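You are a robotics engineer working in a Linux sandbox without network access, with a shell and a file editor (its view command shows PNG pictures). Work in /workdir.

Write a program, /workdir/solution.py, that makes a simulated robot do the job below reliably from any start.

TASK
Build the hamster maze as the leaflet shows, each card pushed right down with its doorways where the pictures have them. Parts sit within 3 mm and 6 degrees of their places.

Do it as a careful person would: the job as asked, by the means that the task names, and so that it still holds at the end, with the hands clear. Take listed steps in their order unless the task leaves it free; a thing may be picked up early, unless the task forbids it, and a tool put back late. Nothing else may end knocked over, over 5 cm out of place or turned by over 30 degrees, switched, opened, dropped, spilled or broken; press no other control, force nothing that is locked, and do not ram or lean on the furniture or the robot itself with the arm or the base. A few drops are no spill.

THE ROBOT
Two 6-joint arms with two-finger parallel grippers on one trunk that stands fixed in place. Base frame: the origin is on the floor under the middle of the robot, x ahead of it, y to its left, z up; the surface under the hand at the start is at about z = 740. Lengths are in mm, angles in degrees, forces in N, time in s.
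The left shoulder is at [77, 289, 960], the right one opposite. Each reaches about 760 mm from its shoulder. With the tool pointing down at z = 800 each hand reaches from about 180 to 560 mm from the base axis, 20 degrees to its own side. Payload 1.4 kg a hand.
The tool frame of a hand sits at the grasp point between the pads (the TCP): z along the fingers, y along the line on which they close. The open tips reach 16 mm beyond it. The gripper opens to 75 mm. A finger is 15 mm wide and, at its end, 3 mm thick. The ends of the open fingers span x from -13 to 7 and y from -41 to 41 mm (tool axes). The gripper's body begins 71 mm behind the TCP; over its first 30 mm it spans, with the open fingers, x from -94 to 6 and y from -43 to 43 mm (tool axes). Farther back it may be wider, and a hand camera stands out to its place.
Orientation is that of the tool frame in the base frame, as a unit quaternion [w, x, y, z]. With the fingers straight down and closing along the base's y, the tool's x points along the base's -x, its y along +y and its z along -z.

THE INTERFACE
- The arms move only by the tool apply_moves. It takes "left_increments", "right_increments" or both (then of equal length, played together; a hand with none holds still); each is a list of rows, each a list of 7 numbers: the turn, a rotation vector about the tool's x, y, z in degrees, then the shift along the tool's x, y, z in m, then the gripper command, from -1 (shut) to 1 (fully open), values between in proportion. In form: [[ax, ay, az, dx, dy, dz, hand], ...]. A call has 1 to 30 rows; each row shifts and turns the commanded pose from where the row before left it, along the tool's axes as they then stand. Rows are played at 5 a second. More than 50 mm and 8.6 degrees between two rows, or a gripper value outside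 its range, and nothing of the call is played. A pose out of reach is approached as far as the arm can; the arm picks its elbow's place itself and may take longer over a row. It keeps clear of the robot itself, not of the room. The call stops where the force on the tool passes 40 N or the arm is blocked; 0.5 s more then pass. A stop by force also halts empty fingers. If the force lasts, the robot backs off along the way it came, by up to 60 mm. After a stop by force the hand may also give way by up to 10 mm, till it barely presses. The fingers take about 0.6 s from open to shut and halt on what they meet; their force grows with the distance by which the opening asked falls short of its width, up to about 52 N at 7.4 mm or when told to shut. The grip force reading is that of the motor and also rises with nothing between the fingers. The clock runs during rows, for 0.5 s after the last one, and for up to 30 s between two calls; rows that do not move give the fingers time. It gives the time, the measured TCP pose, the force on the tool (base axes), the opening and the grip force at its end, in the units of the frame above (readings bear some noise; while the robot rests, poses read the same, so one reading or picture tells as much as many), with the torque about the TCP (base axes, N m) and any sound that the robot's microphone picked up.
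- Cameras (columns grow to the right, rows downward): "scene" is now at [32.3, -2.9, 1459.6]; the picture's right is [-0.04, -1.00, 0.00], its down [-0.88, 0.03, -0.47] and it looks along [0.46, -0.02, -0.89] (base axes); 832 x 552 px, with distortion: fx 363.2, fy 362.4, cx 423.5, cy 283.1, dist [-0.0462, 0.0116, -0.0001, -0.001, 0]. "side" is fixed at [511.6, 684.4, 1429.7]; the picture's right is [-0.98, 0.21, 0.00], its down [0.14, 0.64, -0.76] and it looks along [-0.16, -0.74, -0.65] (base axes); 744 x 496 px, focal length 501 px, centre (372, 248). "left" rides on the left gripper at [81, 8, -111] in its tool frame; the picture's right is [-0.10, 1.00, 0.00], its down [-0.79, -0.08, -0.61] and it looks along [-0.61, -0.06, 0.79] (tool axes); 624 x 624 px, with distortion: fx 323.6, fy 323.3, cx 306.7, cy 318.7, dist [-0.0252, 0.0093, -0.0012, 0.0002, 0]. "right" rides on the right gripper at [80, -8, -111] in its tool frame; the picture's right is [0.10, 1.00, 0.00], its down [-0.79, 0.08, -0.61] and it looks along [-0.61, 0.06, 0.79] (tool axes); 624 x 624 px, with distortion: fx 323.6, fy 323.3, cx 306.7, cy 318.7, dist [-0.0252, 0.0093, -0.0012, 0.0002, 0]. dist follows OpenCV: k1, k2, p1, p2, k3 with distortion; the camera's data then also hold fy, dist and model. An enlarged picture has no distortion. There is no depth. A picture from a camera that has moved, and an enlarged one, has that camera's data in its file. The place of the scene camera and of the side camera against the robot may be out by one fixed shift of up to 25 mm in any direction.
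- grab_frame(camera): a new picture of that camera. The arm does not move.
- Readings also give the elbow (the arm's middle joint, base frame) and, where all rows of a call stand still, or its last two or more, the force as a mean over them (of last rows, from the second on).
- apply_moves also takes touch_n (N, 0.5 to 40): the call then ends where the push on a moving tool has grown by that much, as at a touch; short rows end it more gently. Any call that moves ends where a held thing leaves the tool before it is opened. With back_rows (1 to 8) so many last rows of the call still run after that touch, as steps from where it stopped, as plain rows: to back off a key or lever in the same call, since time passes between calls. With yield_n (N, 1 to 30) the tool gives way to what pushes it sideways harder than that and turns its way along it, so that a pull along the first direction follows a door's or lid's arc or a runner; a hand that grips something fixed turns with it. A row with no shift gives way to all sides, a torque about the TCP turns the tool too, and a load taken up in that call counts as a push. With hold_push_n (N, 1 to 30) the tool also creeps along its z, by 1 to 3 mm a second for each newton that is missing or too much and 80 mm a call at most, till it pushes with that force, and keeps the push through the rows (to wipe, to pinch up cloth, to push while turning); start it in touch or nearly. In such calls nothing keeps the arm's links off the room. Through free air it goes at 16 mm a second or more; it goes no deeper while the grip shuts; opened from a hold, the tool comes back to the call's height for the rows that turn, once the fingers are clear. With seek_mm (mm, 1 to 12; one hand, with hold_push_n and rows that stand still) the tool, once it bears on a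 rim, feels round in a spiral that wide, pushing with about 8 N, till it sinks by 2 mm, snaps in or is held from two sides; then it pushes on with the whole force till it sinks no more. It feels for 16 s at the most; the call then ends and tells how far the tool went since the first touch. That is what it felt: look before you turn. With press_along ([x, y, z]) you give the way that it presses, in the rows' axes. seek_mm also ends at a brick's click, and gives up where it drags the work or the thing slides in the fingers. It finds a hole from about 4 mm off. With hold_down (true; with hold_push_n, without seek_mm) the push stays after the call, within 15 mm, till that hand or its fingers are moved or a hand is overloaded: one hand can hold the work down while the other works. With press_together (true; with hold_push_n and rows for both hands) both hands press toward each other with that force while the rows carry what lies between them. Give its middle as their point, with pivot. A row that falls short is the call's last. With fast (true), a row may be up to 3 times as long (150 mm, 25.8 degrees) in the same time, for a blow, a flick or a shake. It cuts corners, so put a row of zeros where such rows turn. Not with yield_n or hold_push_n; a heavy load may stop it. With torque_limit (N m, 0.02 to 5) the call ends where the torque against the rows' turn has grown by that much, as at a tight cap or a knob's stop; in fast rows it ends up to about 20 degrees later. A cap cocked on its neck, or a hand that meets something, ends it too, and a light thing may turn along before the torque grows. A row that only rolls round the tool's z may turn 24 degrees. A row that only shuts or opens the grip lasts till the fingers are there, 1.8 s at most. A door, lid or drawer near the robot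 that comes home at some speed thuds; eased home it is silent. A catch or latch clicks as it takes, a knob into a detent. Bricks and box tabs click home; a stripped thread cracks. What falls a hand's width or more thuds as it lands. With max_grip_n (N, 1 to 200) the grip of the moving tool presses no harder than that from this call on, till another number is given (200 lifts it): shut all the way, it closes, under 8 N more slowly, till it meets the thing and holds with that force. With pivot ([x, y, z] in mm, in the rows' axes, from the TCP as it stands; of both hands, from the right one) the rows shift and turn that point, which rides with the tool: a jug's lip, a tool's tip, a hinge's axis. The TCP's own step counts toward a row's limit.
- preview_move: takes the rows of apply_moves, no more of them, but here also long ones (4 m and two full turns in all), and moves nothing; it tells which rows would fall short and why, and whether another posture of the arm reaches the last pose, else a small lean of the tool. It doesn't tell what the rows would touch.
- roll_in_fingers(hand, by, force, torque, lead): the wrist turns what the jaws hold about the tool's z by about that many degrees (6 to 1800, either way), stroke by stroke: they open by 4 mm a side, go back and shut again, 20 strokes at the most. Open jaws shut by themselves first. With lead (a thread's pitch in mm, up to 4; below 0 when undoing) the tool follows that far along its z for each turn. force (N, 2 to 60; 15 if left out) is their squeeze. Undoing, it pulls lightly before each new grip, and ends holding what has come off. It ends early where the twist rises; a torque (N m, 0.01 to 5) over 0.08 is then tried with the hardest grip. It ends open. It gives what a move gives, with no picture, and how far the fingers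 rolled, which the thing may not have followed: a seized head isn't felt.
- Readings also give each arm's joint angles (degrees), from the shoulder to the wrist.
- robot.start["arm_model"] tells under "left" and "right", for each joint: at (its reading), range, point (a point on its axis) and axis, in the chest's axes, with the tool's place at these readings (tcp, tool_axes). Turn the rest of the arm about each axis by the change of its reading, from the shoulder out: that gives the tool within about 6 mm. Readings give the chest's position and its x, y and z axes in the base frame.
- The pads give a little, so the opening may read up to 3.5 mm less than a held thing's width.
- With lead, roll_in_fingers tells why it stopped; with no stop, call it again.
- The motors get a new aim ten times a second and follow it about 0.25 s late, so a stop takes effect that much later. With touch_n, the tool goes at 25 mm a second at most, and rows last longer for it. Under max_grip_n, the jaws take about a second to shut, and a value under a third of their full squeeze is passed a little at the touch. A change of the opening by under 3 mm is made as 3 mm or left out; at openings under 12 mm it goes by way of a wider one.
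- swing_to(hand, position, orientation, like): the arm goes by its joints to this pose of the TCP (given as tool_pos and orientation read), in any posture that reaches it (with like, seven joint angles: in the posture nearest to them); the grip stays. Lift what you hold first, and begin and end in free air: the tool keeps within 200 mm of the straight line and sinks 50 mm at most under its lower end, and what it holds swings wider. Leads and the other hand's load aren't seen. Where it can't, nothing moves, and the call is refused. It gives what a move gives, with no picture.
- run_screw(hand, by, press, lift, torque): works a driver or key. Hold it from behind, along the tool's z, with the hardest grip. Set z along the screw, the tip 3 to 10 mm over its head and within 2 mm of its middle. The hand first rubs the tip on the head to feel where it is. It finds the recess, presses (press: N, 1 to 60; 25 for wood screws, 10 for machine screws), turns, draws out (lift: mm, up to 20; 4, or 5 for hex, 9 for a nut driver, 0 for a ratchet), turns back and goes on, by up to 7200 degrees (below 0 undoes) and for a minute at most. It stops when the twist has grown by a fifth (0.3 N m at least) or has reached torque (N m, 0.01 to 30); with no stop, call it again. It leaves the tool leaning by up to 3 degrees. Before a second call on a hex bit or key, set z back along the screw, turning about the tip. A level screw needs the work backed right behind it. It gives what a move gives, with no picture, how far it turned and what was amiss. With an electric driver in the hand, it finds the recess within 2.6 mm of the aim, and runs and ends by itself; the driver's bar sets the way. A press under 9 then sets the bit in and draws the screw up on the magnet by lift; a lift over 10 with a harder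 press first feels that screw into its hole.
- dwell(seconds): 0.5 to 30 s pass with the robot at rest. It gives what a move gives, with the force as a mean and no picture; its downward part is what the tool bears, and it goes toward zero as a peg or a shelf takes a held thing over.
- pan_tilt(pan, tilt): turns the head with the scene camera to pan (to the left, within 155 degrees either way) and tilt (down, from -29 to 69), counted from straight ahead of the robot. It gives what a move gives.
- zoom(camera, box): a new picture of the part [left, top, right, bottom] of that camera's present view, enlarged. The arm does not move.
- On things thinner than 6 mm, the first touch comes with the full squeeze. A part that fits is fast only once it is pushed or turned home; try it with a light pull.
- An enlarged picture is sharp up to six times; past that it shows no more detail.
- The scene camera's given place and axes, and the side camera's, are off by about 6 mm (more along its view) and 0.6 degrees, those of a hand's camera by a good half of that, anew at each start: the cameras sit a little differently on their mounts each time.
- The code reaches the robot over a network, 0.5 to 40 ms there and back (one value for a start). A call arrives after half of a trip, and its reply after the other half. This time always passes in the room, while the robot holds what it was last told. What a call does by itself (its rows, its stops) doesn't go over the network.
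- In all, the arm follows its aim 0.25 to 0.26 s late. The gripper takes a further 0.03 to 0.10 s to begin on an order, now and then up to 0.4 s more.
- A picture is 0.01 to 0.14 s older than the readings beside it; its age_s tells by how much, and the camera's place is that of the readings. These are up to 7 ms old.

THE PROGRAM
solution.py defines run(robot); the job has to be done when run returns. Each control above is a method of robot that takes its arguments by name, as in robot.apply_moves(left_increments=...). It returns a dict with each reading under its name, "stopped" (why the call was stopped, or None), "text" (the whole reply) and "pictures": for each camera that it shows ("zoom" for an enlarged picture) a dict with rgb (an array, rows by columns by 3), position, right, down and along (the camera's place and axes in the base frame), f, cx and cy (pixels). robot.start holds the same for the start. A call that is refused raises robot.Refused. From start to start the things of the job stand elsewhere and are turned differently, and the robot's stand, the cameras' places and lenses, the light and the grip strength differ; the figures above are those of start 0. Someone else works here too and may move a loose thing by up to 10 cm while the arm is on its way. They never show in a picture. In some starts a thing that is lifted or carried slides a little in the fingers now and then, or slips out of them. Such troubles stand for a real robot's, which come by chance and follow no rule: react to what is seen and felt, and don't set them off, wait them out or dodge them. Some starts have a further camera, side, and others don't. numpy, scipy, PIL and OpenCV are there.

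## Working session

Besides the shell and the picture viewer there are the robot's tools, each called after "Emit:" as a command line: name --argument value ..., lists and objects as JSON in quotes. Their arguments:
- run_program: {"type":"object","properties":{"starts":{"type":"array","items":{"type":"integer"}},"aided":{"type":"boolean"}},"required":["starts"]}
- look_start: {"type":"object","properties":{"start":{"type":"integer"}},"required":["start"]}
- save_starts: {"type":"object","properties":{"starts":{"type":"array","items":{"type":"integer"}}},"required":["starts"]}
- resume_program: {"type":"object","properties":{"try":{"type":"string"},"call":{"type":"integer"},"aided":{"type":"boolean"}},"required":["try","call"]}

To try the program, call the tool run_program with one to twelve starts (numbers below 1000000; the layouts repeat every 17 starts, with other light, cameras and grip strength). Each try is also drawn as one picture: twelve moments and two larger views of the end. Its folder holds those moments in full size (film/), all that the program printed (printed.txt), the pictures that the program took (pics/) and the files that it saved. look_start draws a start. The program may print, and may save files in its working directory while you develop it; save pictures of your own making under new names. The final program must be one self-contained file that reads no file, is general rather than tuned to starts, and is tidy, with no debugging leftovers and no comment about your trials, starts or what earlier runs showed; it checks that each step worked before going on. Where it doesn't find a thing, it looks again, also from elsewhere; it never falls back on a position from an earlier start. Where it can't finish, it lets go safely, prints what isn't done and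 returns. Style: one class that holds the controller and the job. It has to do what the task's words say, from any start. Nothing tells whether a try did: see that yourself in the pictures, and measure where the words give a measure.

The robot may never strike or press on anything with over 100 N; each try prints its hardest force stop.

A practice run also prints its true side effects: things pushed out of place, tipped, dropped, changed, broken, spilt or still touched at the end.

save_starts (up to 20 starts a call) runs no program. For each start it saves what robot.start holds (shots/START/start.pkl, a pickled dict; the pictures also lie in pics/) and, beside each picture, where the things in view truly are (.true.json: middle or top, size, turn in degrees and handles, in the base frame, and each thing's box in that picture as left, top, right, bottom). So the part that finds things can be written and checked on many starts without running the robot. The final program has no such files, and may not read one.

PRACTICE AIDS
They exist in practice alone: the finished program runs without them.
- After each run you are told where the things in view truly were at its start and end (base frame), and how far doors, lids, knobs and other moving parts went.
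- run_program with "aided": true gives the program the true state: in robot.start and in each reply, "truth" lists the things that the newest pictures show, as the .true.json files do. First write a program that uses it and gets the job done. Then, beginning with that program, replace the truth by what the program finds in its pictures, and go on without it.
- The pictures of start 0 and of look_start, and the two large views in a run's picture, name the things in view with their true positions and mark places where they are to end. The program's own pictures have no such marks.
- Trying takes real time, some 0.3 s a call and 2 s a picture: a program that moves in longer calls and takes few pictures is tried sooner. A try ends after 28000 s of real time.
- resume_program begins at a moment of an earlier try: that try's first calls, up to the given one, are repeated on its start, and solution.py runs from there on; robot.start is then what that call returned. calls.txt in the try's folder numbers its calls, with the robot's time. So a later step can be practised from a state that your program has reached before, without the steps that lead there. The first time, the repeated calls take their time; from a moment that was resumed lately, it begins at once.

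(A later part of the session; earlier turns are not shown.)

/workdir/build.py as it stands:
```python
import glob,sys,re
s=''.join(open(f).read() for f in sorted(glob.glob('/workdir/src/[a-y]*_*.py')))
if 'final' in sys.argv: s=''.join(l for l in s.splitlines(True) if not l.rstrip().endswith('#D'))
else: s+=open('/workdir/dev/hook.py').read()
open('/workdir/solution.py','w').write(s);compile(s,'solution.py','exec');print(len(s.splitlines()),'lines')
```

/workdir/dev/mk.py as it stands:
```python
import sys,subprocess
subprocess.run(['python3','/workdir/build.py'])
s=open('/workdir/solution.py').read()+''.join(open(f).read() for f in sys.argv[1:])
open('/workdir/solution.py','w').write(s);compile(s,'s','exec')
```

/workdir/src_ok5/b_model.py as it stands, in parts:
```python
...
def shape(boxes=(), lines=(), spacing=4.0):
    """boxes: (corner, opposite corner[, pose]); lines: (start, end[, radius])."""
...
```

Emit:
run_program --starts '[500,501,502,503,504,505,506,507,508,509,510,511]'

```text
start 500: the program ran to its end; ended at 1406 s after 882 calls; force stops 0; side effects: none; picture: runs/055_start500/film.png
truly, at the start (base frame, mm): striped hurdle middle [331.0, 346.0, 766.0], turned -107.0 degrees; striped hurdle middle [259.0, 38.0, 746.0], turned 104.0 degrees; purple treat cup middle [457.0, 429.0, 755.0], turned -5.0 degrees; blue maze card middle [438.0, 200.0, 785.0], turned 0.0 degrees; yellow maze card middle [438.0, 262.0, 785.0], turned 0.0 degrees; pink maze card middle [458.0, -222.0, 785.0], turned 0.0 degrees; white maze card middle [458.0, -274.0, 785.0], turned 0.0 degrees; orange maze card middle [458.0, -170.0, 785.0], turned 0.0 degrees; green start gate middle [498.0, -335.0, 795.0], turned -90.0 degrees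; red goal gate middle [423.0, -335.0, 795.0], turned -90.0 degrees; black maze flag middle [523.0, 337.0, 814.0], turned -90.0 degrees; maze base middle [423.0, 10.0, 788.0], turned -90.0 degrees; hamster maze kit board middle [423.0, 10.0, 758.0], turned -90.0 degrees
truly, at the end (base frame, mm): striped hurdle middle [423.0, 103.0, 772.0], turned 90.0 degrees; striped hurdle middle [422.0, -83.0, 772.0], turned 90.0 degrees; purple treat cup middle [486.0, -83.0, 774.0], turned -156.0 degrees; blue maze card middle [392.0, 10.0, 791.0], turned -90.0 degrees; yellow maze card middle [454.0, 10.0, 791.0], turned -90.0 degrees; pink maze card middle [423.0, 72.0, 791.0], turned 0.0 degrees; white maze card middle [423.0, 10.0, 791.0], turned 0.0 degrees; orange maze card middle [422.0, -52.0, 791.0], turned 0.0 degrees; green start gate middle [325.0, 103.0, 801.0], turned -90.0 degrees; red goal gate middle [521.0, -83.0, 801.0], turned -90.0 degrees; black maze flag middle [528.0, -40.0, 820.0], turned -88.0 degrees
The maze is built.

start 501: the program ran to its end; ended at 1620 s after 960 calls; force stops 0; side effects: none; picture: runs/055_start501/film.png
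truly, at the start (base frame, mm): striped hurdle middle [391.0, 406.0, 766.0], turned -109.0 degrees; striped hurdle middle [205.0, 143.0, 746.0], turned 64.0 degrees; purple treat cup middle [206.0, 304.0, 755.0], turned -91.0 degrees; blue maze card middle [388.0, 250.0, 785.0], turned 0.0 degrees; yellow maze card middle [388.0, 312.0, 785.0], turned 0.0 degrees; pink maze card middle [408.0, -172.0, 785.0], turned 0.0 degrees; white maze card middle [408.0, -224.0, 785.0], turned 0.0 degrees; orange maze card middle [408.0, -120.0, 785.0], turned 0.0 degrees; green start gate middle [448.0, -285.0, 795.0], turned -90.0 degrees; red goal gate middle [373.0, -285.0, 795.0], turned -90.0 degrees; black maze flag middle [473.0, 387.0, 814.0], turned -90.0 degrees
truly, at the end (base frame, mm): striped hurdle middle [373.0, 154.0, 772.0], turned 90.0 degrees; striped hurdle middle [374.0, -32.0, 772.0], turned 90.0 degrees; purple treat cup middle [437.0, -33.0, 774.0], turned 126.0 degrees; blue maze card middle [342.0, 60.0, 791.0], turned -90.0 degrees; yellow maze card middle [404.0, 60.0, 791.0], turned -90.0 degrees; pink maze card middle [373.0, 123.0, 791.0], turned 0.0 degrees; white maze card middle [373.0, 61.0, 791.0], turned 0.0 degrees; orange maze card middle [373.0, -1.0, 791.0], turned 0.0 degrees; green start gate middle [275.0, 153.0, 801.0], turned -90.0 degrees; red goal gate middle [472.0, -33.0, 801.0], turned -90.0 degrees; black maze flag middle [479.0, 11.0, 820.0], turned -88.0 degrees
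Trying anew, as the purple cup is not where it was
The maze is built.

start 502: the program ran to its end; ended at 1702 s after 1041 calls; force stops 0; side effects: none; picture: runs/055_start502/film.png
truly, at the start (base frame, mm): striped hurdle middle [461.0, 237.0, 766.0], turned 175.0 degrees; striped hurdle middle [646.0, 127.0, 766.0], turned 180.0 degrees; purple treat cup middle [495.0, 374.0, 751.0], turned 180.0 degrees; blue maze card middle [538.0, 150.0, 785.0], turned 0.0 degrees; yellow maze card middle [538.0, 212.0, 785.0], turned 0.0 degrees; pink maze card middle [558.0, -272.0, 785.0], turned 0.0 degrees; white maze card middle [558.0, -324.0, 785.0], turned 0.0 degrees; orange maze card middle [558.0, -220.0, 785.0], turned 0.0 degrees; green start gate middle [598.0, -385.0, 795.0], turned -90.0 degrees; red goal gate middle [523.0, -385.0, 795.0], turned -90.0 degrees; black maze flag middle [623.0, 287.0, 814.0], turned -90.0 degrees; maze base middle [523.0, -40.0, 788.0], turned -90.0 degrees; hamster maze kit board middle [523.0, -40.0, 758.0], turned -90.0 degrees
truly, at the end (base frame, mm): striped hurdle middle [522.0, 53.0, 772.0], turned 90.0 degrees; striped hurdle middle [522.0, -133.0, 772.0], turned -90.0 degrees; purple treat cup middle [584.0, -134.0, 774.0], turned -75.0 degrees; blue maze card middle [491.0, -40.0, 791.0], turned -90.0 degrees; yellow maze card middle [553.0, -40.0, 791.0], turned -90.0 degrees; pink maze card middle [523.0, 22.0, 791.0], turned 0.0 degrees; white maze card middle [522.0, -39.0, 791.0], turned 0.0 degrees; orange maze card middle [523.0, -102.0, 791.0], turned 0.0 degrees; green start gate middle [425.0, 54.0, 801.0], turned -90.0 degrees; red goal gate middle [622.0, -133.0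, 801.0], turned -90.0 degrees; black maze flag middle [628.0, -89.0, 820.0], turned -89.0 degrees
Trying anew, as the right hurdle is not where it was
The maze is built.

start 503: the program ran to its end; ended at 1516 s after 935 calls; force stops 0; side effects: none; picture: runs/055_start503/film.png
truly, at the start (base frame, mm): striped hurdle middle [491.0, 527.0, 749.0], turned -158.0 degrees; striped hurdle middle [226.0, 480.0, 766.0], turned 140.0 degrees; purple treat cup middle [208.0, 423.0, 751.0], turned 103.0 degrees; blue maze card middle [388.0, 300.0, 785.0], turned 0.0 degrees; yellow maze card middle [388.0, 362.0, 785.0], turned 0.0 degrees; pink maze card middle [408.0, -122.0, 785.0], turned 0.0 degrees; white maze card middle [408.0, -174.0, 785.0], turned 0.0 degrees; orange maze card middle [408.0, -70.0, 785.0], turned 0.0 degrees; green start gate middle [448.0, -235.0, 795.0], turned -90.0 degrees; red goal gate middle [373.0, -235.0, 795.0], turned -90.0 degrees; black maze flag middle [473.0, 436.0, 814.0], turned -90.0 degrees; maze base middle [373.0, 110.0, 788.0], turned -90.0 degrees; hamster maze kit board middle [373.0, 110.0, 758.0], turned -90.0 degrees
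truly, at the end (base frame, mm): striped hurdle middle [373.0, 202.0, 772.0], turned -90.0 degrees; striped hurdle middle [373.0, 17.0, 772.0], turned 90.0 degrees; purple treat cup middle [435.0, 16.0, 774.0], turned -31.0 degrees; blue maze card middle [342.0, 110.0, 791.0], turned -90.0 degrees; yellow maze card middle [404.0, 110.0, 791.0], turned -90.0 degrees; pink maze card middle [374.0, 172.0, 791.0], turned 0.0 degrees; white maze card middle [373.0, 110.0, 791.0], turned 0.0 degrees; orange maze card middle [374.0, 48.0, 791.0], turned 0.0 degrees; green start gate middle [275.0, 203.0, 801.0], turned -90.0 degrees; red goal gate middle [471.0, 16.0, 801.0], turned -90.0 degrees; black maze flag middle [478.0, 61.0, 820.0], turned -91.0 degrees
The maze is built.

start 504: the program ran to its end; ended at 1242 s after 817 calls; force stops 0; side effects: none; picture: runs/055_start504/film.png
truly, at the start (base frame, mm): striped hurdle middle [390.0, 333.0, 766.0], turned 47.0 degrees; striped hurdle middle [338.0, 326.0, 766.0], turned 121.0 degrees; purple treat cup middle [298.0, 57.0, 755.0], turned 86.0 degrees; blue maze card middle [488.0, 150.0, 785.0], turned 0.0 degrees; yellow maze card middle [488.0, 212.0, 785.0], turned 0.0 degrees; pink maze card middle [508.0, -272.0, 785.0], turned 0.0 degrees; white maze card middle [508.0, -324.0, 785.0], turned 0.0 degrees; orange maze card middle [508.0, -220.0, 785.0], turned 0.0 degrees; green start gate middle [548.0, -385.0, 795.0], turned -90.0 degrees; red goal gate middle [473.0, -385.0, 795.0], turned -90.0 degrees; black maze flag middle [573.0, 287.0, 814.0], turned -90.0 degrees; maze base middle [473.0, -40.0, 788.0], turned -90.0 degrees; hamster maze kit board middle [473.0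, -40.0, 758.0], turned -90.0 degrees
truly, at the end (base frame, mm): striped hurdle middle [473.0, 54.0, 772.0], turned -90.0 degrees; striped hurdle middle [474.0, -133.0, 772.0], turned 90.0 degrees; purple treat cup middle [534.0, -133.0, 774.0], turned -90.0 degrees; blue maze card middle [442.0, -39.0, 791.0], turned -90.0 degrees; yellow maze card middle [504.0, -39.0, 791.0], turned -90.0 degrees; pink maze card middle [473.0, 23.0, 791.0], turned 0.0 degrees; white maze card middle [473.0, -39.0, 791.0], turned 0.0 degrees; orange maze card middle [473.0, -102.0, 791.0], turned 0.0 degrees; green start gate middle [375.0, 53.0, 801.0], turned -90.0 degrees; red goal gate middle [571.0, -132.0, 801.0], turned -90.0 degrees; black maze flag middle [578.0, -89.0, 820.0], turned -91.0 degrees
The maze is built.

start 505: the program ran to its end; ended at 1853 s after 1301 calls; force stops 0; side effects: none; picture: runs/055_start505/film.png
truly, at the start (base frame, mm): striped hurdle middle [225.0, 449.0, 766.0], turned 103.0 degrees; striped hurdle middle [377.0, 564.0, 746.0], turned 9.0 degrees; purple treat cup middle [236.0, 567.0, 755.0], turned 2.0 degrees; blue maze card middle [388.0, 350.0, 785.0], turned 0.0 degrees; yellow maze card middle [388.0, 412.0, 785.0], turned 0.0 degrees; pink maze card middle [408.0, -72.0, 785.0], turned 0.0 degrees; white maze card middle [408.0, -124.0, 785.0], turned 0.0 degrees; orange maze card middle [408.0, -20.0, 785.0], turned 0.0 degrees; green start gate middle [448.0, -185.0, 795.0], turned -90.0 degrees; red goal gate middle [373.0, -185.0, 795.0], turned -90.0 degrees; black maze flag middle [473.0, 487.0, 814.0], turned -90.0 degrees; maze base middle [373.0, 160.0, 788.0], turned -90.0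 degrees; hamster maze kit board middle [373.0, 160.0, 758.0], turned -90.0 degrees
truly, at the end (base frame, mm): striped hurdle middle [373.0, 253.0, 772.0], turned -90.0 degrees; striped hurdle middle [373.0, 68.0, 772.0], turned 90.0 degrees; purple treat cup middle [435.0, 68.0, 774.0], turned -61.0 degrees; blue maze card middle [343.0, 160.0, 791.0], turned -90.0 degrees; yellow maze card middle [405.0, 160.0, 791.0], turned -90.0 degrees; pink maze card middle [374.0, 222.0, 791.0], turned 0.0 degrees; white maze card middle [374.0, 160.0, 791.0], turned 0.0 degrees; orange maze card middle [374.0, 98.0, 791.0], turned 0.0 degrees; green start gate middle [275.0, 254.0, 801.0], turned -90.0 degrees; red goal gate middle [472.0, 67.0, 801.0], turned -90.0 degrees; black maze flag middle [478.0, 111.0, 820.0], turned -91.0 degrees
Trying anew, as the flag has not gone into its seat
The maze is built.

start 506: the program ran to its end; ended at 1087 s after 736 calls; force stops 0; side effects: none; picture: runs/055_start506/film.png
truly, at the start (base frame, mm): striped hurdle middle [275.0, 299.0, 766.0], turned -56.0 degrees; striped hurdle middle [369.0, 470.0, 749.0], turned -35.0 degrees; purple treat cup middle [406.0, 421.0, 768.0], turned -103.0 degrees; blue maze card middle [438.0, 250.0, 785.0], turned 0.0 degrees; yellow maze card middle [438.0, 312.0, 785.0], turned 0.0 degrees; pink maze card middle [458.0, -172.0, 785.0], turned 0.0 degrees; white maze card middle [458.0, -224.0, 785.0], turned 0.0 degrees; orange maze card middle [458.0, -120.0, 785.0], turned 0.0 degrees; green start gate middle [498.0, -285.0, 795.0], turned -90.0 degrees; red goal gate middle [423.0, -285.0, 795.0], turned -90.0 degrees; black maze flag middle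 [523.0, 386.0, 814.0], turned -90.0 degrees
truly, at the end (base frame, mm): striped hurdle middle [423.0, -32.0, 772.0], turned -90.0 degrees; striped hurdle middle [423.0, 153.0, 772.0], turned 90.0 degrees; purple treat cup middle [486.0, -34.0, 774.0], turned -118.0 degrees; blue maze card middle [393.0, 60.0, 791.0], turned -90.0 degrees; yellow maze card middle [455.0, 60.0, 791.0], turned -90.0 degrees; pink maze card middle [423.0, 122.0, 791.0], turned 0.0 degrees; white maze card middle [424.0, 60.0, 791.0], turned 0.0 degrees; orange maze card middle [424.0, -2.0, 791.0], turned 0.0 degrees; green start gate middle [324.0, 153.0, 801.0], turned -90.0 degrees; red goal gate middle [521.0, -32.0, 801.0], turned -90.0 degrees; black maze flag middle [528.0, 10.0, 820.0], turned -90.0 degrees
The maze is built.

start 507: the program ran to its end; ended at 1134 s after 776 calls; force stops 0; side effects: none; picture: runs/055_start507/film.png
truly, at the start (base frame, mm): striped hurdle middle [358.0, 427.0, 766.0], turned -61.0 degrees; striped hurdle middle [289.0, 284.0, 766.0], turned -112.0 degrees; purple treat cup middle [482.0, 519.0, 751.0], turned -179.0 degrees; blue maze card middle [438.0, 300.0, 785.0], turned 0.0 degrees; yellow maze card middle [438.0, 362.0, 785.0], turned 0.0 degrees; pink maze card middle [458.0, -122.0, 785.0], turned 0.0 degrees; white maze card middle [458.0, -174.0, 785.0], turned 0.0 degrees; orange maze card middle [458.0, -70.0, 785.0], turned 0.0 degrees; green start gate middle [498.0, -235.0, 795.0], turned -90.0 degrees; red goal gate middle [423.0, -235.0, 795.0], turned -90.0 degrees; black maze flag middle [523.0, 437.0, 814.0], turned -90.0 degrees
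truly, at the end (base frame, mm): striped hurdle middle [424.0, 16.0, 772.0], turned -90.0 degrees; striped hurdle middle [423.0, 204.0, 772.0], turned -90.0 degrees; purple treat cup middle [485.0, 18.0, 774.0], turned -155.0 degrees; blue maze card middle [393.0, 110.0, 791.0], turned -90.0 degrees; yellow maze card middle [455.0, 110.0, 791.0], turned -90.0 degrees; pink maze card middle [424.0, 172.0, 791.0], turned 0.0 degrees; white maze card middle [424.0, 110.0, 791.0], turned 0.0 degrees; orange maze card middle [424.0, 48.0, 791.0], turned 0.0 degrees; green start gate middle [325.0, 203.0, 801.0], turned -90.0 degrees; red goal gate middle [522.0, 17.0, 801.0], turned -90.0 degrees; black maze flag middle [529.0, 60.0, 820.0], turned -90.0 degrees; mini soy flask middle [801.0, 315.0, 1435.0], turned -90.0 degrees
The maze is built.

start 508: the program ran to its end; ended at 1273 s after 820 calls; force stops 0; side effects: none; picture: runs/055_start508/film.png
truly, at the start (base frame, mm): striped hurdle middle [491.0, 527.0, 766.0], turned -106.0 degrees; striped hurdle middle [345.0, 540.0, 766.0], turned -5.0 degrees; purple treat cup middle [346.0, 470.0, 768.0], turned -33.0 degrees; blue maze card middle [438.0, 350.0, 785.0], turned 0.0 degrees; yellow maze card middle [438.0, 412.0, 785.0], turned 0.0 degrees; pink maze card middle [458.0, -72.0, 785.0], turned 0.0 degrees; white maze card middle [458.0, -124.0, 785.0], turned 0.0 degrees; orange maze card middle [458.0, -20.0, 785.0], turned 0.0 degrees; green start gate middle [498.0, -185.0, 795.0], turned -90.0 degrees; red goal gate middle [423.0, -185.0, 795.0], turned -90.0 degrees; black maze flag middle [523.0, 487.0, 814.0], turned -90.0 degrees
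truly, at the end (base frame, mm): striped hurdle middle [423.0, 253.0, 772.0], turned 90.0 degrees; striped hurdle middle [423.0, 67.0, 772.0], turned -90.0 degrees; purple treat cup middle [487.0, 68.0, 774.0], turned -43.0 degrees; blue maze card middle [392.0, 160.0, 791.0], turned -90.0 degrees; yellow maze card middle [454.0, 160.0, 791.0], turned -90.0 degrees; pink maze card middle [424.0, 222.0, 791.0], turned 0.0 degrees; white maze card middle [424.0, 160.0, 791.0], turned 0.0 degrees; orange maze card middle [423.0, 98.0, 791.0], turned 0.0 degrees; green start gate middle [325.0, 254.0, 801.0], turned -90.0 degrees; red goal gate middle [522.0, 67.0, 801.0], turned -90.0 degrees; black maze flag middle [528.0, 110.0, 820.0], turned -92.0 degrees; mini soy flask middle [801.0, 365.0, 1435.0], turned -90.0 degrees; maze base middle [424.0, 160.0, 788.0], turned -90.0 degrees
Trying anew, as the fingers have missed the left hurdle
The maze is built.

start 509: the program ran to its end; ended at 1236 s after 769 calls; force stops 0; side effects: none; picture: runs/055_start509/film.png
truly, at the start (base frame, mm): striped hurdle middle [413.0, 516.0, 766.0], turned 137.0 degrees; striped hurdle middle [471.0, 317.0, 766.0], turned -171.0 degrees; purple treat cup middle [270.0, 570.0, 751.0], turned -45.0 degrees; blue maze card middle [438.0, 350.0, 785.0], turned 0.0 degrees; yellow maze card middle [438.0, 412.0, 785.0], turned 0.0 degrees; pink maze card middle [458.0, -72.0, 785.0], turned 0.0 degrees; white maze card middle [458.0, -124.0, 785.0], turned 0.0 degrees; orange maze card middle [458.0, -20.0, 785.0], turned 0.0 degrees; green start gate middle [498.0, -185.0, 795.0], turned -90.0 degrees; red goal gate middle [423.0, -185.0, 795.0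], turned -90.0 degrees; black maze flag middle [523.0, 487.0, 814.0], turned -90.0 degrees; maze base middle [423.0, 160.0, 788.0], turned -90.0 degrees; hamster maze kit board middle [423.0, 160.0, 758.0], turned -90.0 degrees
truly, at the end (base frame, mm): striped hurdle middle [423.0, 67.0, 772.0], turned 90.0 degrees; striped hurdle middle [423.0, 253.0, 772.0], turned 90.0 degrees; purple treat cup middle [487.0, 67.0, 774.0], turned -174.0 degrees; blue maze card middle [392.0, 160.0, 791.0], turned -90.0 degrees; yellow maze card middle [454.0, 160.0, 791.0], turned -90.0 degrees; pink maze card middle [423.0, 222.0, 791.0], turned 0.0 degrees; white maze card middle [423.0, 160.0, 791.0], turned 0.0 degrees; orange maze card middle [423.0, 98.0, 791.0], turned 0.0 degrees; green start gate middle [325.0, 253.0, 801.0], turned -90.0 degrees; red goal gate middle [522.0, 67.0, 801.0], turned -90.0 degrees; black maze flag middle [529.0, 111.0, 820.0], turned -87.0 degrees
Trying anew, as the purple cup is not where it was
The maze is built.

start 510: the program ran to its end; ended at 1410 s after 893 calls; force stops 0; side effects: none; picture: runs/055_start510/film.png
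truly, at the start (base frame, mm): striped hurdle middle [537.0, 96.0, 746.0], turned 92.0 degrees; striped hurdle middle [277.0, 370.0, 749.0], turned 44.0 degrees; purple treat cup middle [517.0, 13.0, 768.0], turned -5.0 degrees; blue maze card middle [388.0, 150.0, 785.0], turned 0.0 degrees; yellow maze card middle [388.0, 212.0, 785.0], turned 0.0 degrees; pink maze card middle [408.0, -272.0, 785.0], turned 0.0 degrees; white maze card middle [408.0, -324.0, 785.0], turned 0.0 degrees; orange maze card middle [408.0, -220.0, 785.0], turned 0.0 degrees; green start gate middle [448.0, -385.0, 795.0], turned -90.0 degrees; red goal gate middle [373.0, -385.0, 795.0], turned -90.0 degrees; black maze flag middle [473.0, 287.0, 814.0], turned -90.0 degrees; maze base middle [373.0, -40.0, 788.0], turned -90.0 degrees; hamster maze kit board middle [373.0, -40.0, 758.0], turned -90.0 degrees; hamster maze leaflet middle [672.0, 28.0, 873.0], turned -86.0 degrees
truly, at the end (base frame, mm): striped hurdle middle [373.0, 53.0, 772.0], turned -90.0 degrees; striped hurdle middle [373.0, -132.0, 772.0], turned 90.0 degrees; purple treat cup middle [434.0, -134.0, 774.0], turned -155.0 degrees; blue maze card middle [342.0, -40.0, 791.0], turned -90.0 degrees; yellow maze card middle [404.0, -40.0, 791.0], turned -90.0 degrees; pink maze card middle [373.0, 22.0, 791.0], turned 0.0 degrees; white maze card middle [373.0, -40.0, 791.0], turned 0.0 degrees; orange maze card middle [372.0, -102.0, 791.0], turned 0.0 degrees; green start gate middle [275.0, 53.0, 801.0], turned -90.0 degrees; red goal gate middle [472.0, -133.0, 801.0], turned -90.0 degrees; black maze flag middle [479.0, -89.0, 821.0], turned -87.0 degrees
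The maze is built.

start 511: the program ran to its end; ended at 1261 s after 800 calls; force stops 0; side effects: none; picture: runs/055_start511/film.png
truly, at the start (base frame, mm): striped hurdle middle [361.0, 447.0, 766.0], turned -127.0 degrees; striped hurdle middle [499.0, 442.0, 766.0], turned 37.0 degrees; purple treat cup middle [424.0, 406.0, 768.0], turned 125.0 degrees; blue maze card middle [388.0, 250.0, 785.0], turned 0.0 degrees; yellow maze card middle [388.0, 312.0, 785.0], turned 0.0 degrees; pink maze card middle [408.0, -172.0, 785.0], turned 0.0 degrees; white maze card middle [408.0, -224.0, 785.0], turned 0.0 degrees; orange maze card middle [408.0, -120.0, 785.0], turned 0.0 degrees; green start gate middle [448.0, -285.0, 795.0], turned -90.0 degrees; red goal gate middle [373.0, -285.0, 795.0], turned -90.0 degrees; black maze flag middle [473.0, 387.0, 814.0], turned -90.0 degrees; maze base middle [373.0, 60.0, 788.0], turned -90.0 degrees; hamster maze kit board middle [373.0, 60.0, 758.0], turned -90.0 degrees
truly, at the end (base frame, mm): striped hurdle middle [373.0, -33.0, 772.0], turned 90.0 degrees; striped hurdle middle [373.0, 153.0, 772.0], turned -90.0 degrees; purple treat cup middle [436.0, -34.0, 774.0], turned 110.0 degrees; blue maze card middle [343.0, 60.0, 791.0], turned -90.0 degrees; yellow maze card middle [405.0, 60.0, 791.0], turned -90.0 degrees; pink maze card middle [374.0, 121.0, 791.0], turned 0.0 degrees; white maze card middle [374.0, 60.0, 791.0], turned 0.0 degrees; orange maze card middle [374.0, -3.0, 791.0], turned 0.0 degrees; green start gate middle [275.0, 153.0, 801.0], turned -90.0 degrees; red goal gate middle [472.0, -33.0, 801.0], turned -90.0 degrees; black maze flag middle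 [478.0, 11.0, 820.0], turned -91.0 degrees
The maze is built.
```

```bash
cd /workdir/runs/055_start505; ls pics/*.png | sed 's/pics.//; s/.png//' | sort -n | tail -95 | tr '\n' ' '; python3 - <<'E'
import cv2,numpy as np,glob
fs=sorted(glob.glob('pics/*zoom.png'),key=lambda f:int(f.split('/')[-1].split('_')[0]))[-12:]
ims=[]
for f in fs:
    im=cv2.imread(f);im=cv2.resize(im,(480,320),interpolation=cv2.INTER_CUBIC)
    cv2.putText(im,f[5:-4],(5,20),0,.6,(0,0,255),2);ims.append(im)
cv2.imwrite('/tmp/m3.png',np.vstack([np.hstack(ims[i:i+3]) for i in(0,3,6,9)]))
E
```

```text
886_scene 887_zoom 892_left 918_scene 919_zoom 922_left 927_left 930_left 935_left 939_left 942_left 945_left 948_scene 949_zoom 954_left 957_left 966_left 975_left 978_scene 979_zoom 986_left 1001_left 1004_scene 1005_zoom 1015_scene 1016_zoom 1019_left 1024_left 1027_left 1030_left 1034_left 1037_left 1040_left 1043_scene 1044_zoom 1051_left 1056_left 1061_left 1070_left 1073_scene 1074_zoom 1081_left 1088_left 1091_scene 1092_zoom 1101_left 1110_left 1113_scene 1114_zoom 1121_left 1128_left 1131_scene 1132_zoom 1143_left 1152_left 1155_scene 1156_zoom 1163_left 1170_left 1173_scene 1174_zoom 1181_left 1188_left 1191_scene 1192_zoom 1197_left 1200_scene 1201_zoom 1204_left 1215_left 1218_scene 1219_zoom 1228_left 1231_left 1236_left 1246_left 1249_left 1252_left 1255_scene 1256_zoom 1261_left 1266_left 1273_left 1276_scene 1277_zoom 1282_left 1287_left 1300_left 1303_scene 1304_zoom 1309_left 1320_left 1339_scene 1340_zoom 1343_left 
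```

View /tmp/m3.png

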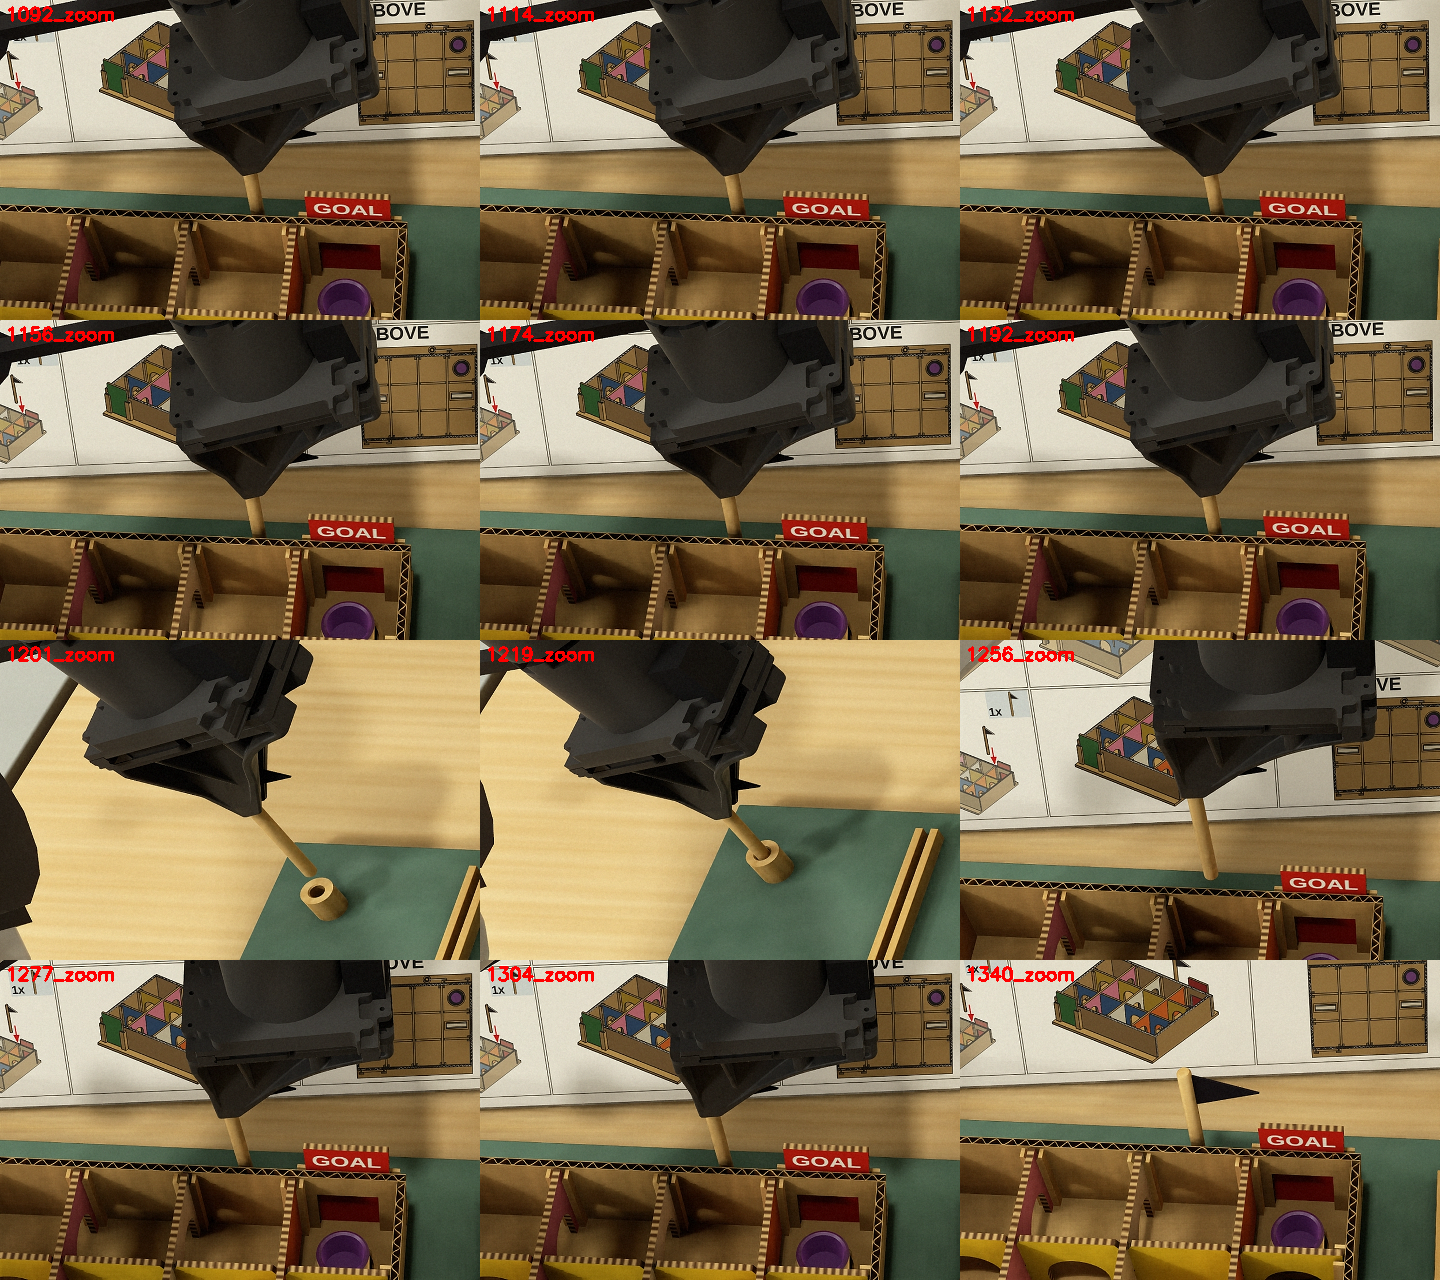

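```bash
cd /workdir/runs/055_start505; python3 - <<'E'
import cv2,numpy as np,glob
names='1040 1061 1070 1081 1088 1110 1128 1152 1170 1188 1266 1273 1287 1300 1320'.split()
ims=[]
for n in names:
    im=cv2.imread(f'pics/{n}_left.png');h,w=im.shape[:2]
    im=im[int(h*.18):int(h*.62),int(w*.28):int(w*.72)]
    im=cv2.resize(im,(360,360),interpolation=cv2.INTER_CUBIC);im=(255*(im/255.)**.7).astype(np.uint8)
    cv2.putText(im,n,(5,20),0,.6,(0,0,255),2);ims.append(im)
print(h,w)
cv2.imwrite('/tmp/m3.png',np.vstack([np.hstack(ims[i:i+5]) for i in(0,5,10)]))
E
```

```text
624 624
```

View /tmp/m3.png

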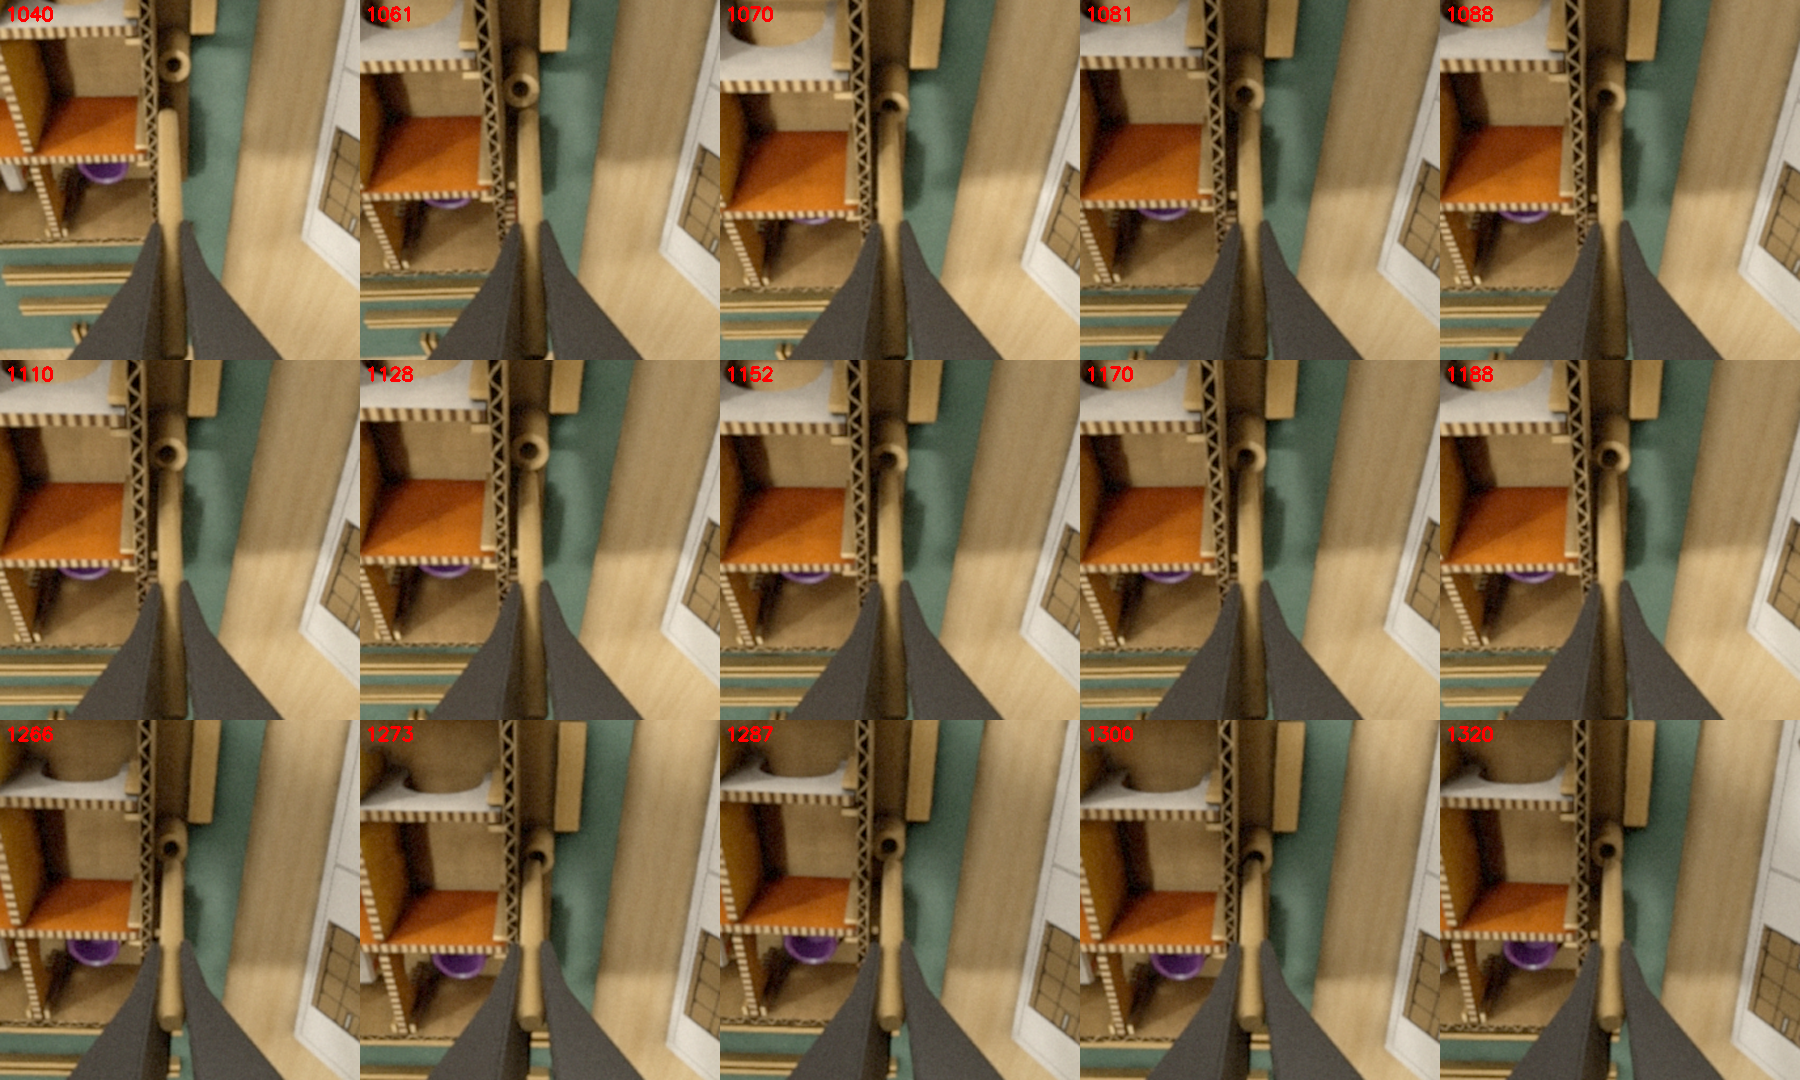

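```bash
cd /workdir; echo "MazeBuilder.MAXT=6000;MazeBuilder.MAXSET=6;MazeBuilder.STEPS=[8]" > dev/flag.py; python3 dev/mk.py dev/flag.py; for d in runs/04[3-7]_start* runs/054_start*; do [ -f $d/log.txt ] && awk -v d=${d#runs/} '$2=="PICK"{p=$3} p=="flag"&&$2=="CAUGHT"{c++} p=="flag"&&$2=="closely"&&!s{s=$0} END{if(s)print d,"caught",c+0,s}' $d/log.txt | sed 's/  */ /g' | cut -c1-170; done
```

```text
2102 lines
043_start210 caught 0 849 closely 0.92 116 [-0.83 -0.05 0.52 -0.16 1.44 -2.3 ] slid 0.89 114 [-0.94 0.86 1.64] 0.94 
043_start211 caught 0 846 closely 0.82 89 [-1.08 -0.11 0.1 -0. 0.46 1.71] slid 0.84 92 [-1.2 0.31 0.62] 0.92 
043_start212 caught 0 870 closely 0.87 86 [ 0.19 -0.02 0.25 -0.09 0.08 0.86] slid 0.87 86 [0.19 0.28 0.09] 0.07 
043_start213 caught 0 928 closely 0.96 112 [-1.63 -0.19 -0.2 -0.11 -0.14 -1.12] slid 0.92 109 [-1.81 0.07 0.01] 0.48 
043_start214 caught 0 845 closely 0.94 101 [-0.08 0.06 -0.23 -0.08 0.13 0.1 ] slid 0.94 101 [-0.08 -0.26 0.13] 0.12 
043_start215 caught 0 799 closely 0.89 107 [-2.58 -0.23 0.9 -0.05 0.38 0.94] slid 0.9 112 [-3. 1.85 0.89] 2.4 
043_start216 caught 1 855 closely 0.78 72 [-0.75 0.14 0.44 -0.26 0.11 -0.6 ] slid 0.82 74 [-0.79 -0.84 0.16] 3.88 
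043_start217 caught 0 745 closely 0.84 107 [-0.14 -0.11 0.68 -0.16 0.19 0.96] slid 0.84 107 [-0.13 1.06 0.18] 0.96 
043_start218 caught 0 728 closely 0.95 116 [-1.4 -0.03 0.52 -0.12 0.95 -1.33] slid 0.94 116 [-1.47 0.62 1.06] 0.47 
043_start219 caught 0 757 closely 0.95 100 [-0.4 0.06 -0.25 -0.09 0.15 0.39] slid 0.95 100 [-0.41 -0.31 0.16] 0.12 
043_start220 caught 0 784 closely 0.83 108 [ 0.86 -0.03 0.07 -0.39 1.06 -1.73] slid 0.84 107 [0.85 0.23 1.14] 0.56 
043_start221 caught 0 850 closely 0.7 78 [-1.58 -0.12 0.66 -0.02 0.22 0.78] slid 0.71 81 [-1.73 0.62 0.46] 2.18 
046_start226 caught 0 859 closely 0.92 115 [-0.78 -0.09 0.3 -0.05 1.47 0.67] slid 0.93 116 [-0.94 0.62 1.73] 1.27 
054_start411 caught 0 780 closely 0.8 86 [-1.47 -0.04 0.58 -0. 0.21 2.38] slid 0.85 94 [-1.77 1.37 0.59] 2.0 
054_start412 caught 0 716 closely 0.8 89 [-0.86 -0.12 0.09 0.02 0.38 2.49] slid 0.82 91 [-0.92 0.17 0.46] 0.36 
054_start413 caught 0 813 closely 0.96 118 [-1.76 -0.16 0.57 -0.01 0.41 0.31] slid 0.93 115 [-1.86 0.8 0.54] 0.51 
054_start414 caught 0 780 closely 0.91 115 [-1.29 -0.15 0.68 -0.13 1.74 -1.57] slid 0.89 111 [-1.37 0.85 1.87] 0.52 
054_start415 caught 0 918 closely 0.74 78 [-1.62 -0.13 0.75 -0.02 0.13 1.03] slid 0.76 83 [-1.88 0.84 0.5 ] 2.79 
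054_start416 caught 0 892 closely 0.83 79 [-0.38 -0.02 -0.05 -0.02 0.17 1.46] slid 0.88 85 [-0.39 1. 0.19] 2.53 
```

Emit:
run_program --starts '[505,522,539,556]' --aided true

```text
start 505: the program ran to its end; ended at 130 s after 81 calls; force stops 0; side effects: none; picture: runs/056_start505/film.png
truly, at the start (base frame, mm): striped hurdle middle [225.0, 449.0, 766.0], turned 103.0 degrees; striped hurdle middle [377.0, 564.0, 746.0], turned 9.0 degrees; purple treat cup middle [236.0, 567.0, 755.0], turned 2.0 degrees; blue maze card middle [388.0, 350.0, 785.0], turned 0.0 degrees; yellow maze card middle [388.0, 412.0, 785.0], turned 0.0 degrees; pink maze card middle [408.0, -72.0, 785.0], turned 0.0 degrees; white maze card middle [408.0, -124.0, 785.0], turned 0.0 degrees; orange maze card middle [408.0, -20.0, 785.0], turned 0.0 degrees; green start gate middle [448.0, -185.0, 795.0], turned -90.0 degrees; red goal gate middle [373.0, -185.0, 795.0], turned -90.0 degrees; black maze flag middle [473.0, 487.0, 814.0], turned -90.0 degrees; maze base middle [373.0, 160.0, 788.0], turned -90.0 degrees; hamster maze kit board middle [373.0, 160.0, 758.0], turned -90.0 degrees
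truly, at the end (base frame, mm): striped hurdle middle [225.0, 449.0, 766.0], turned 103.0 degrees; striped hurdle middle [377.0, 564.0, 746.0], turned 9.0 degrees; purple treat cup middle [236.0, 567.0, 755.0], turned 2.0 degrees; blue maze card middle [388.0, 350.0, 785.0], turned 0.0 degrees; yellow maze card middle [388.0, 412.0, 785.0], turned 0.0 degrees; pink maze card middle [408.0, -72.0, 785.0], turned 0.0 degrees; white maze card middle [408.0, -124.0, 785.0], turned 0.0 degrees; orange maze card middle [408.0, -20.0, 785.0], turned 0.0 degrees; green start gate middle [448.0, -185.0, 795.0], turned -90.0 degrees; red goal gate middle [373.0, -185.0, 795.0], turned -90.0 degrees; black maze flag middle [478.0, 111.0, 820.0], turned -91.0 degrees
Not in place: purple cup, right hurdle, left hurdle, blue card, yellow card, pink card, white card, orange card, green gate, red gate
real 181 cpu 27 {'apply_moves': 74, 'dwell': 37, 'grab_frame': 20, 'pan_tilt': 6, 'zoom': 3, 'swing_to': 8}

start 522: the program ran to its end; ended at 144 s after 83 calls; force stops 0; side effects: none; picture: runs/056_start522/film.png
truly, at the start (base frame, mm): striped hurdle middle [225.0, 449.0, 766.0], turned 103.0 degrees; striped hurdle middle [377.0, 564.0, 746.0], turned 9.0 degrees; purple treat cup middle [236.0, 567.0, 755.0], turned 2.0 degrees; blue maze card middle [388.0, 350.0, 785.0], turned 0.0 degrees; yellow maze card middle [388.0, 412.0, 785.0], turned 0.0 degrees; pink maze card middle [408.0, -72.0, 785.0], turned 0.0 degrees; white maze card middle [408.0, -124.0, 785.0], turned 0.0 degrees; orange maze card middle [408.0, -20.0, 785.0], turned 0.0 degrees; green start gate middle [448.0, -185.0, 795.0], turned -90.0 degrees; red goal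 gate middle [373.0, -185.0, 795.0], turned -90.0 degrees; black maze flag middle [473.0, 487.0, 814.0], turned -90.0 degrees; maze base middle [373.0, 160.0, 788.0], turned -90.0 degrees; hamster maze kit board middle [373.0, 160.0, 758.0], turned -90.0 degrees; hamster maze leaflet middle [666.0, 169.0, 873.0], turned -84.0 degrees
truly, at the end (base frame, mm): striped hurdle middle [225.0, 449.0, 766.0], turned 103.0 degrees; striped hurdle middle [377.0, 564.0, 746.0], turned 9.0 degrees; purple treat cup middle [236.0, 567.0, 755.0], turned 2.0 degrees; blue maze card middle [388.0, 350.0, 785.0], turned 0.0 degrees; yellow maze card middle [388.0, 412.0, 785.0], turned 0.0 degrees; pink maze card middle [408.0, -72.0, 785.0], turned 0.0 degrees; white maze card middle [408.0, -124.0, 785.0], turned 0.0 degrees; orange maze card middle [408.0, -20.0, 785.0], turned 0.0 degrees; green start gate middle [448.0, -185.0, 795.0], turned -90.0 degrees; red goal gate middle [373.0, -185.0, 795.0], turned -90.0 degrees; black maze flag middle [478.0, 111.0, 821.0], turned -91.0 degrees
Not in place: purple cup, right hurdle, left hurdle, blue card, yellow card, pink card, white card, orange card, green gate, red gate
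real 204 cpu 34 {'apply_moves': 84, 'dwell': 38, 'grab_frame': 20, 'pan_tilt': 5, 'zoom': 4, 'swing_to': 7}

start 539: the program ran to its end; ended at 140 s after 86 calls; force stops 0; side effects: none; picture: runs/056_start539/film.png
truly, at the start (base frame, mm): striped hurdle middle [225.0, 449.0, 766.0], turned 103.0 degrees; striped hurdle middle [377.0, 564.0, 746.0], turned 9.0 degrees; purple treat cup middle [236.0, 567.0, 755.0], turned 2.0 degrees; blue maze card middle [388.0, 350.0, 785.0], turned 0.0 degrees; yellow maze card middle [388.0, 412.0, 785.0], turned 0.0 degrees; pink maze card middle [408.0, -72.0, 785.0], turned 0.0 degrees; white maze card middle [408.0, -124.0, 785.0], turned 0.0 degrees; orange maze card middle [408.0, -20.0, 785.0], turned 0.0 degrees; green start gate middle [448.0, -185.0, 795.0], turned -90.0 degrees; red goal gate middle [373.0, -185.0, 795.0], turned -90.0 degrees; black maze flag middle [473.0, 487.0, 814.0], turned -90.0 degrees; maze base middle [373.0, 160.0, 788.0], turned -90.0 degrees; hamster maze kit board middle [373.0, 160.0, 758.0], turned -90.0 degrees
truly, at the end (base frame, mm): striped hurdle middle [225.0, 449.0, 766.0], turned 103.0 degrees; striped hurdle middle [377.0, 564.0, 746.0], turned 9.0 degrees; purple treat cup middle [236.0, 567.0, 755.0], turned 2.0 degrees; blue maze card middle [388.0, 350.0, 785.0], turned 0.0 degrees; yellow maze card middle [388.0, 412.0, 785.0], turned 0.0 degrees; pink maze card middle [408.0, -72.0, 785.0], turned 0.0 degrees; white maze card middle [408.0, -124.0, 785.0], turned 0.0 degrees; orange maze card middle [408.0, -20.0, 785.0], turned 0.0 degrees; green start gate middle [448.0, -185.0, 795.0], turned -90.0 degrees; red goal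 gate middle [373.0, -185.0, 795.0], turned -90.0 degrees; black maze flag middle [478.0, 111.0, 821.0], turned -92.0 degrees
Not in place: purple cup, right hurdle, left hurdle, blue card, yellow card, pink card, white card, orange card, green gate, red gate
real 200 cpu 31 {'apply_moves': 79, 'dwell': 38, 'grab_frame': 21, 'pan_tilt': 4, 'zoom': 3, 'swing_to': 9}

start 556: the program ran to its end; ended at 137 s after 90 calls; force stops 0; side effects: none; picture: runs/056_start556/film.png
truly, at the start (base frame, mm): striped hurdle middle [225.0, 449.0, 766.0], turned 103.0 degrees; striped hurdle middle [377.0, 564.0, 746.0], turned 9.0 degrees; purple treat cup middle [236.0, 567.0, 755.0], turned 2.0 degrees; blue maze card middle [388.0, 350.0, 785.0], turned 0.0 degrees; yellow maze card middle [388.0, 412.0, 785.0], turned 0.0 degrees; pink maze card middle [408.0, -72.0, 785.0], turned 0.0 degrees; white maze card middle [408.0, -124.0, 785.0], turned 0.0 degrees; orange maze card middle [408.0, -20.0, 785.0], turned 0.0 degrees; green start gate middle [448.0, -185.0, 795.0], turned -90.0 degrees; red goal gate middle [373.0, -185.0, 795.0], turned -90.0 degrees; black maze flag middle [473.0, 487.0, 814.0], turned -90.0 degrees; maze base middle [373.0, 160.0, 788.0], turned -90.0 degrees; hamster maze kit board middle [373.0, 160.0, 758.0], turned -90.0 degrees; hamster maze leaflet middle [666.0, 169.0, 873.0], turned -84.0 degrees
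truly, at the end (base frame, mm): striped hurdle middle [225.0, 449.0, 766.0], turned 103.0 degrees; striped hurdle middle [377.0, 564.0, 746.0], turned 9.0 degrees; purple treat cup middle [236.0, 567.0, 755.0], turned 2.0 degrees; blue maze card middle [388.0, 350.0, 785.0], turned 0.0 degrees; yellow maze card middle [388.0, 412.0, 785.0], turned 0.0 degrees; pink maze card middle [408.0, -72.0, 785.0], turned 0.0 degrees; white maze card middle [408.0, -124.0, 785.0], turned 0.0 degrees; orange maze card middle [408.0, -20.0, 785.0], turned 0.0 degrees; green start gate middle [448.0, -185.0, 795.0], turned -90.0 degrees; red goal gate middle [373.0, -185.0, 795.0], turned -90.0 degrees; black maze flag middle [478.0, 111.0, 820.0], turned -91.0 degrees
Not in place: purple cup, right hurdle, left hurdle, blue card, yellow card, pink card, white card, orange card, green gate, red gate
real 196 cpu 26 {'apply_moves': 78, 'dwell': 42, 'grab_frame': 23, 'pan_tilt': 5, 'zoom': 4, 'swing_to': 8}
```

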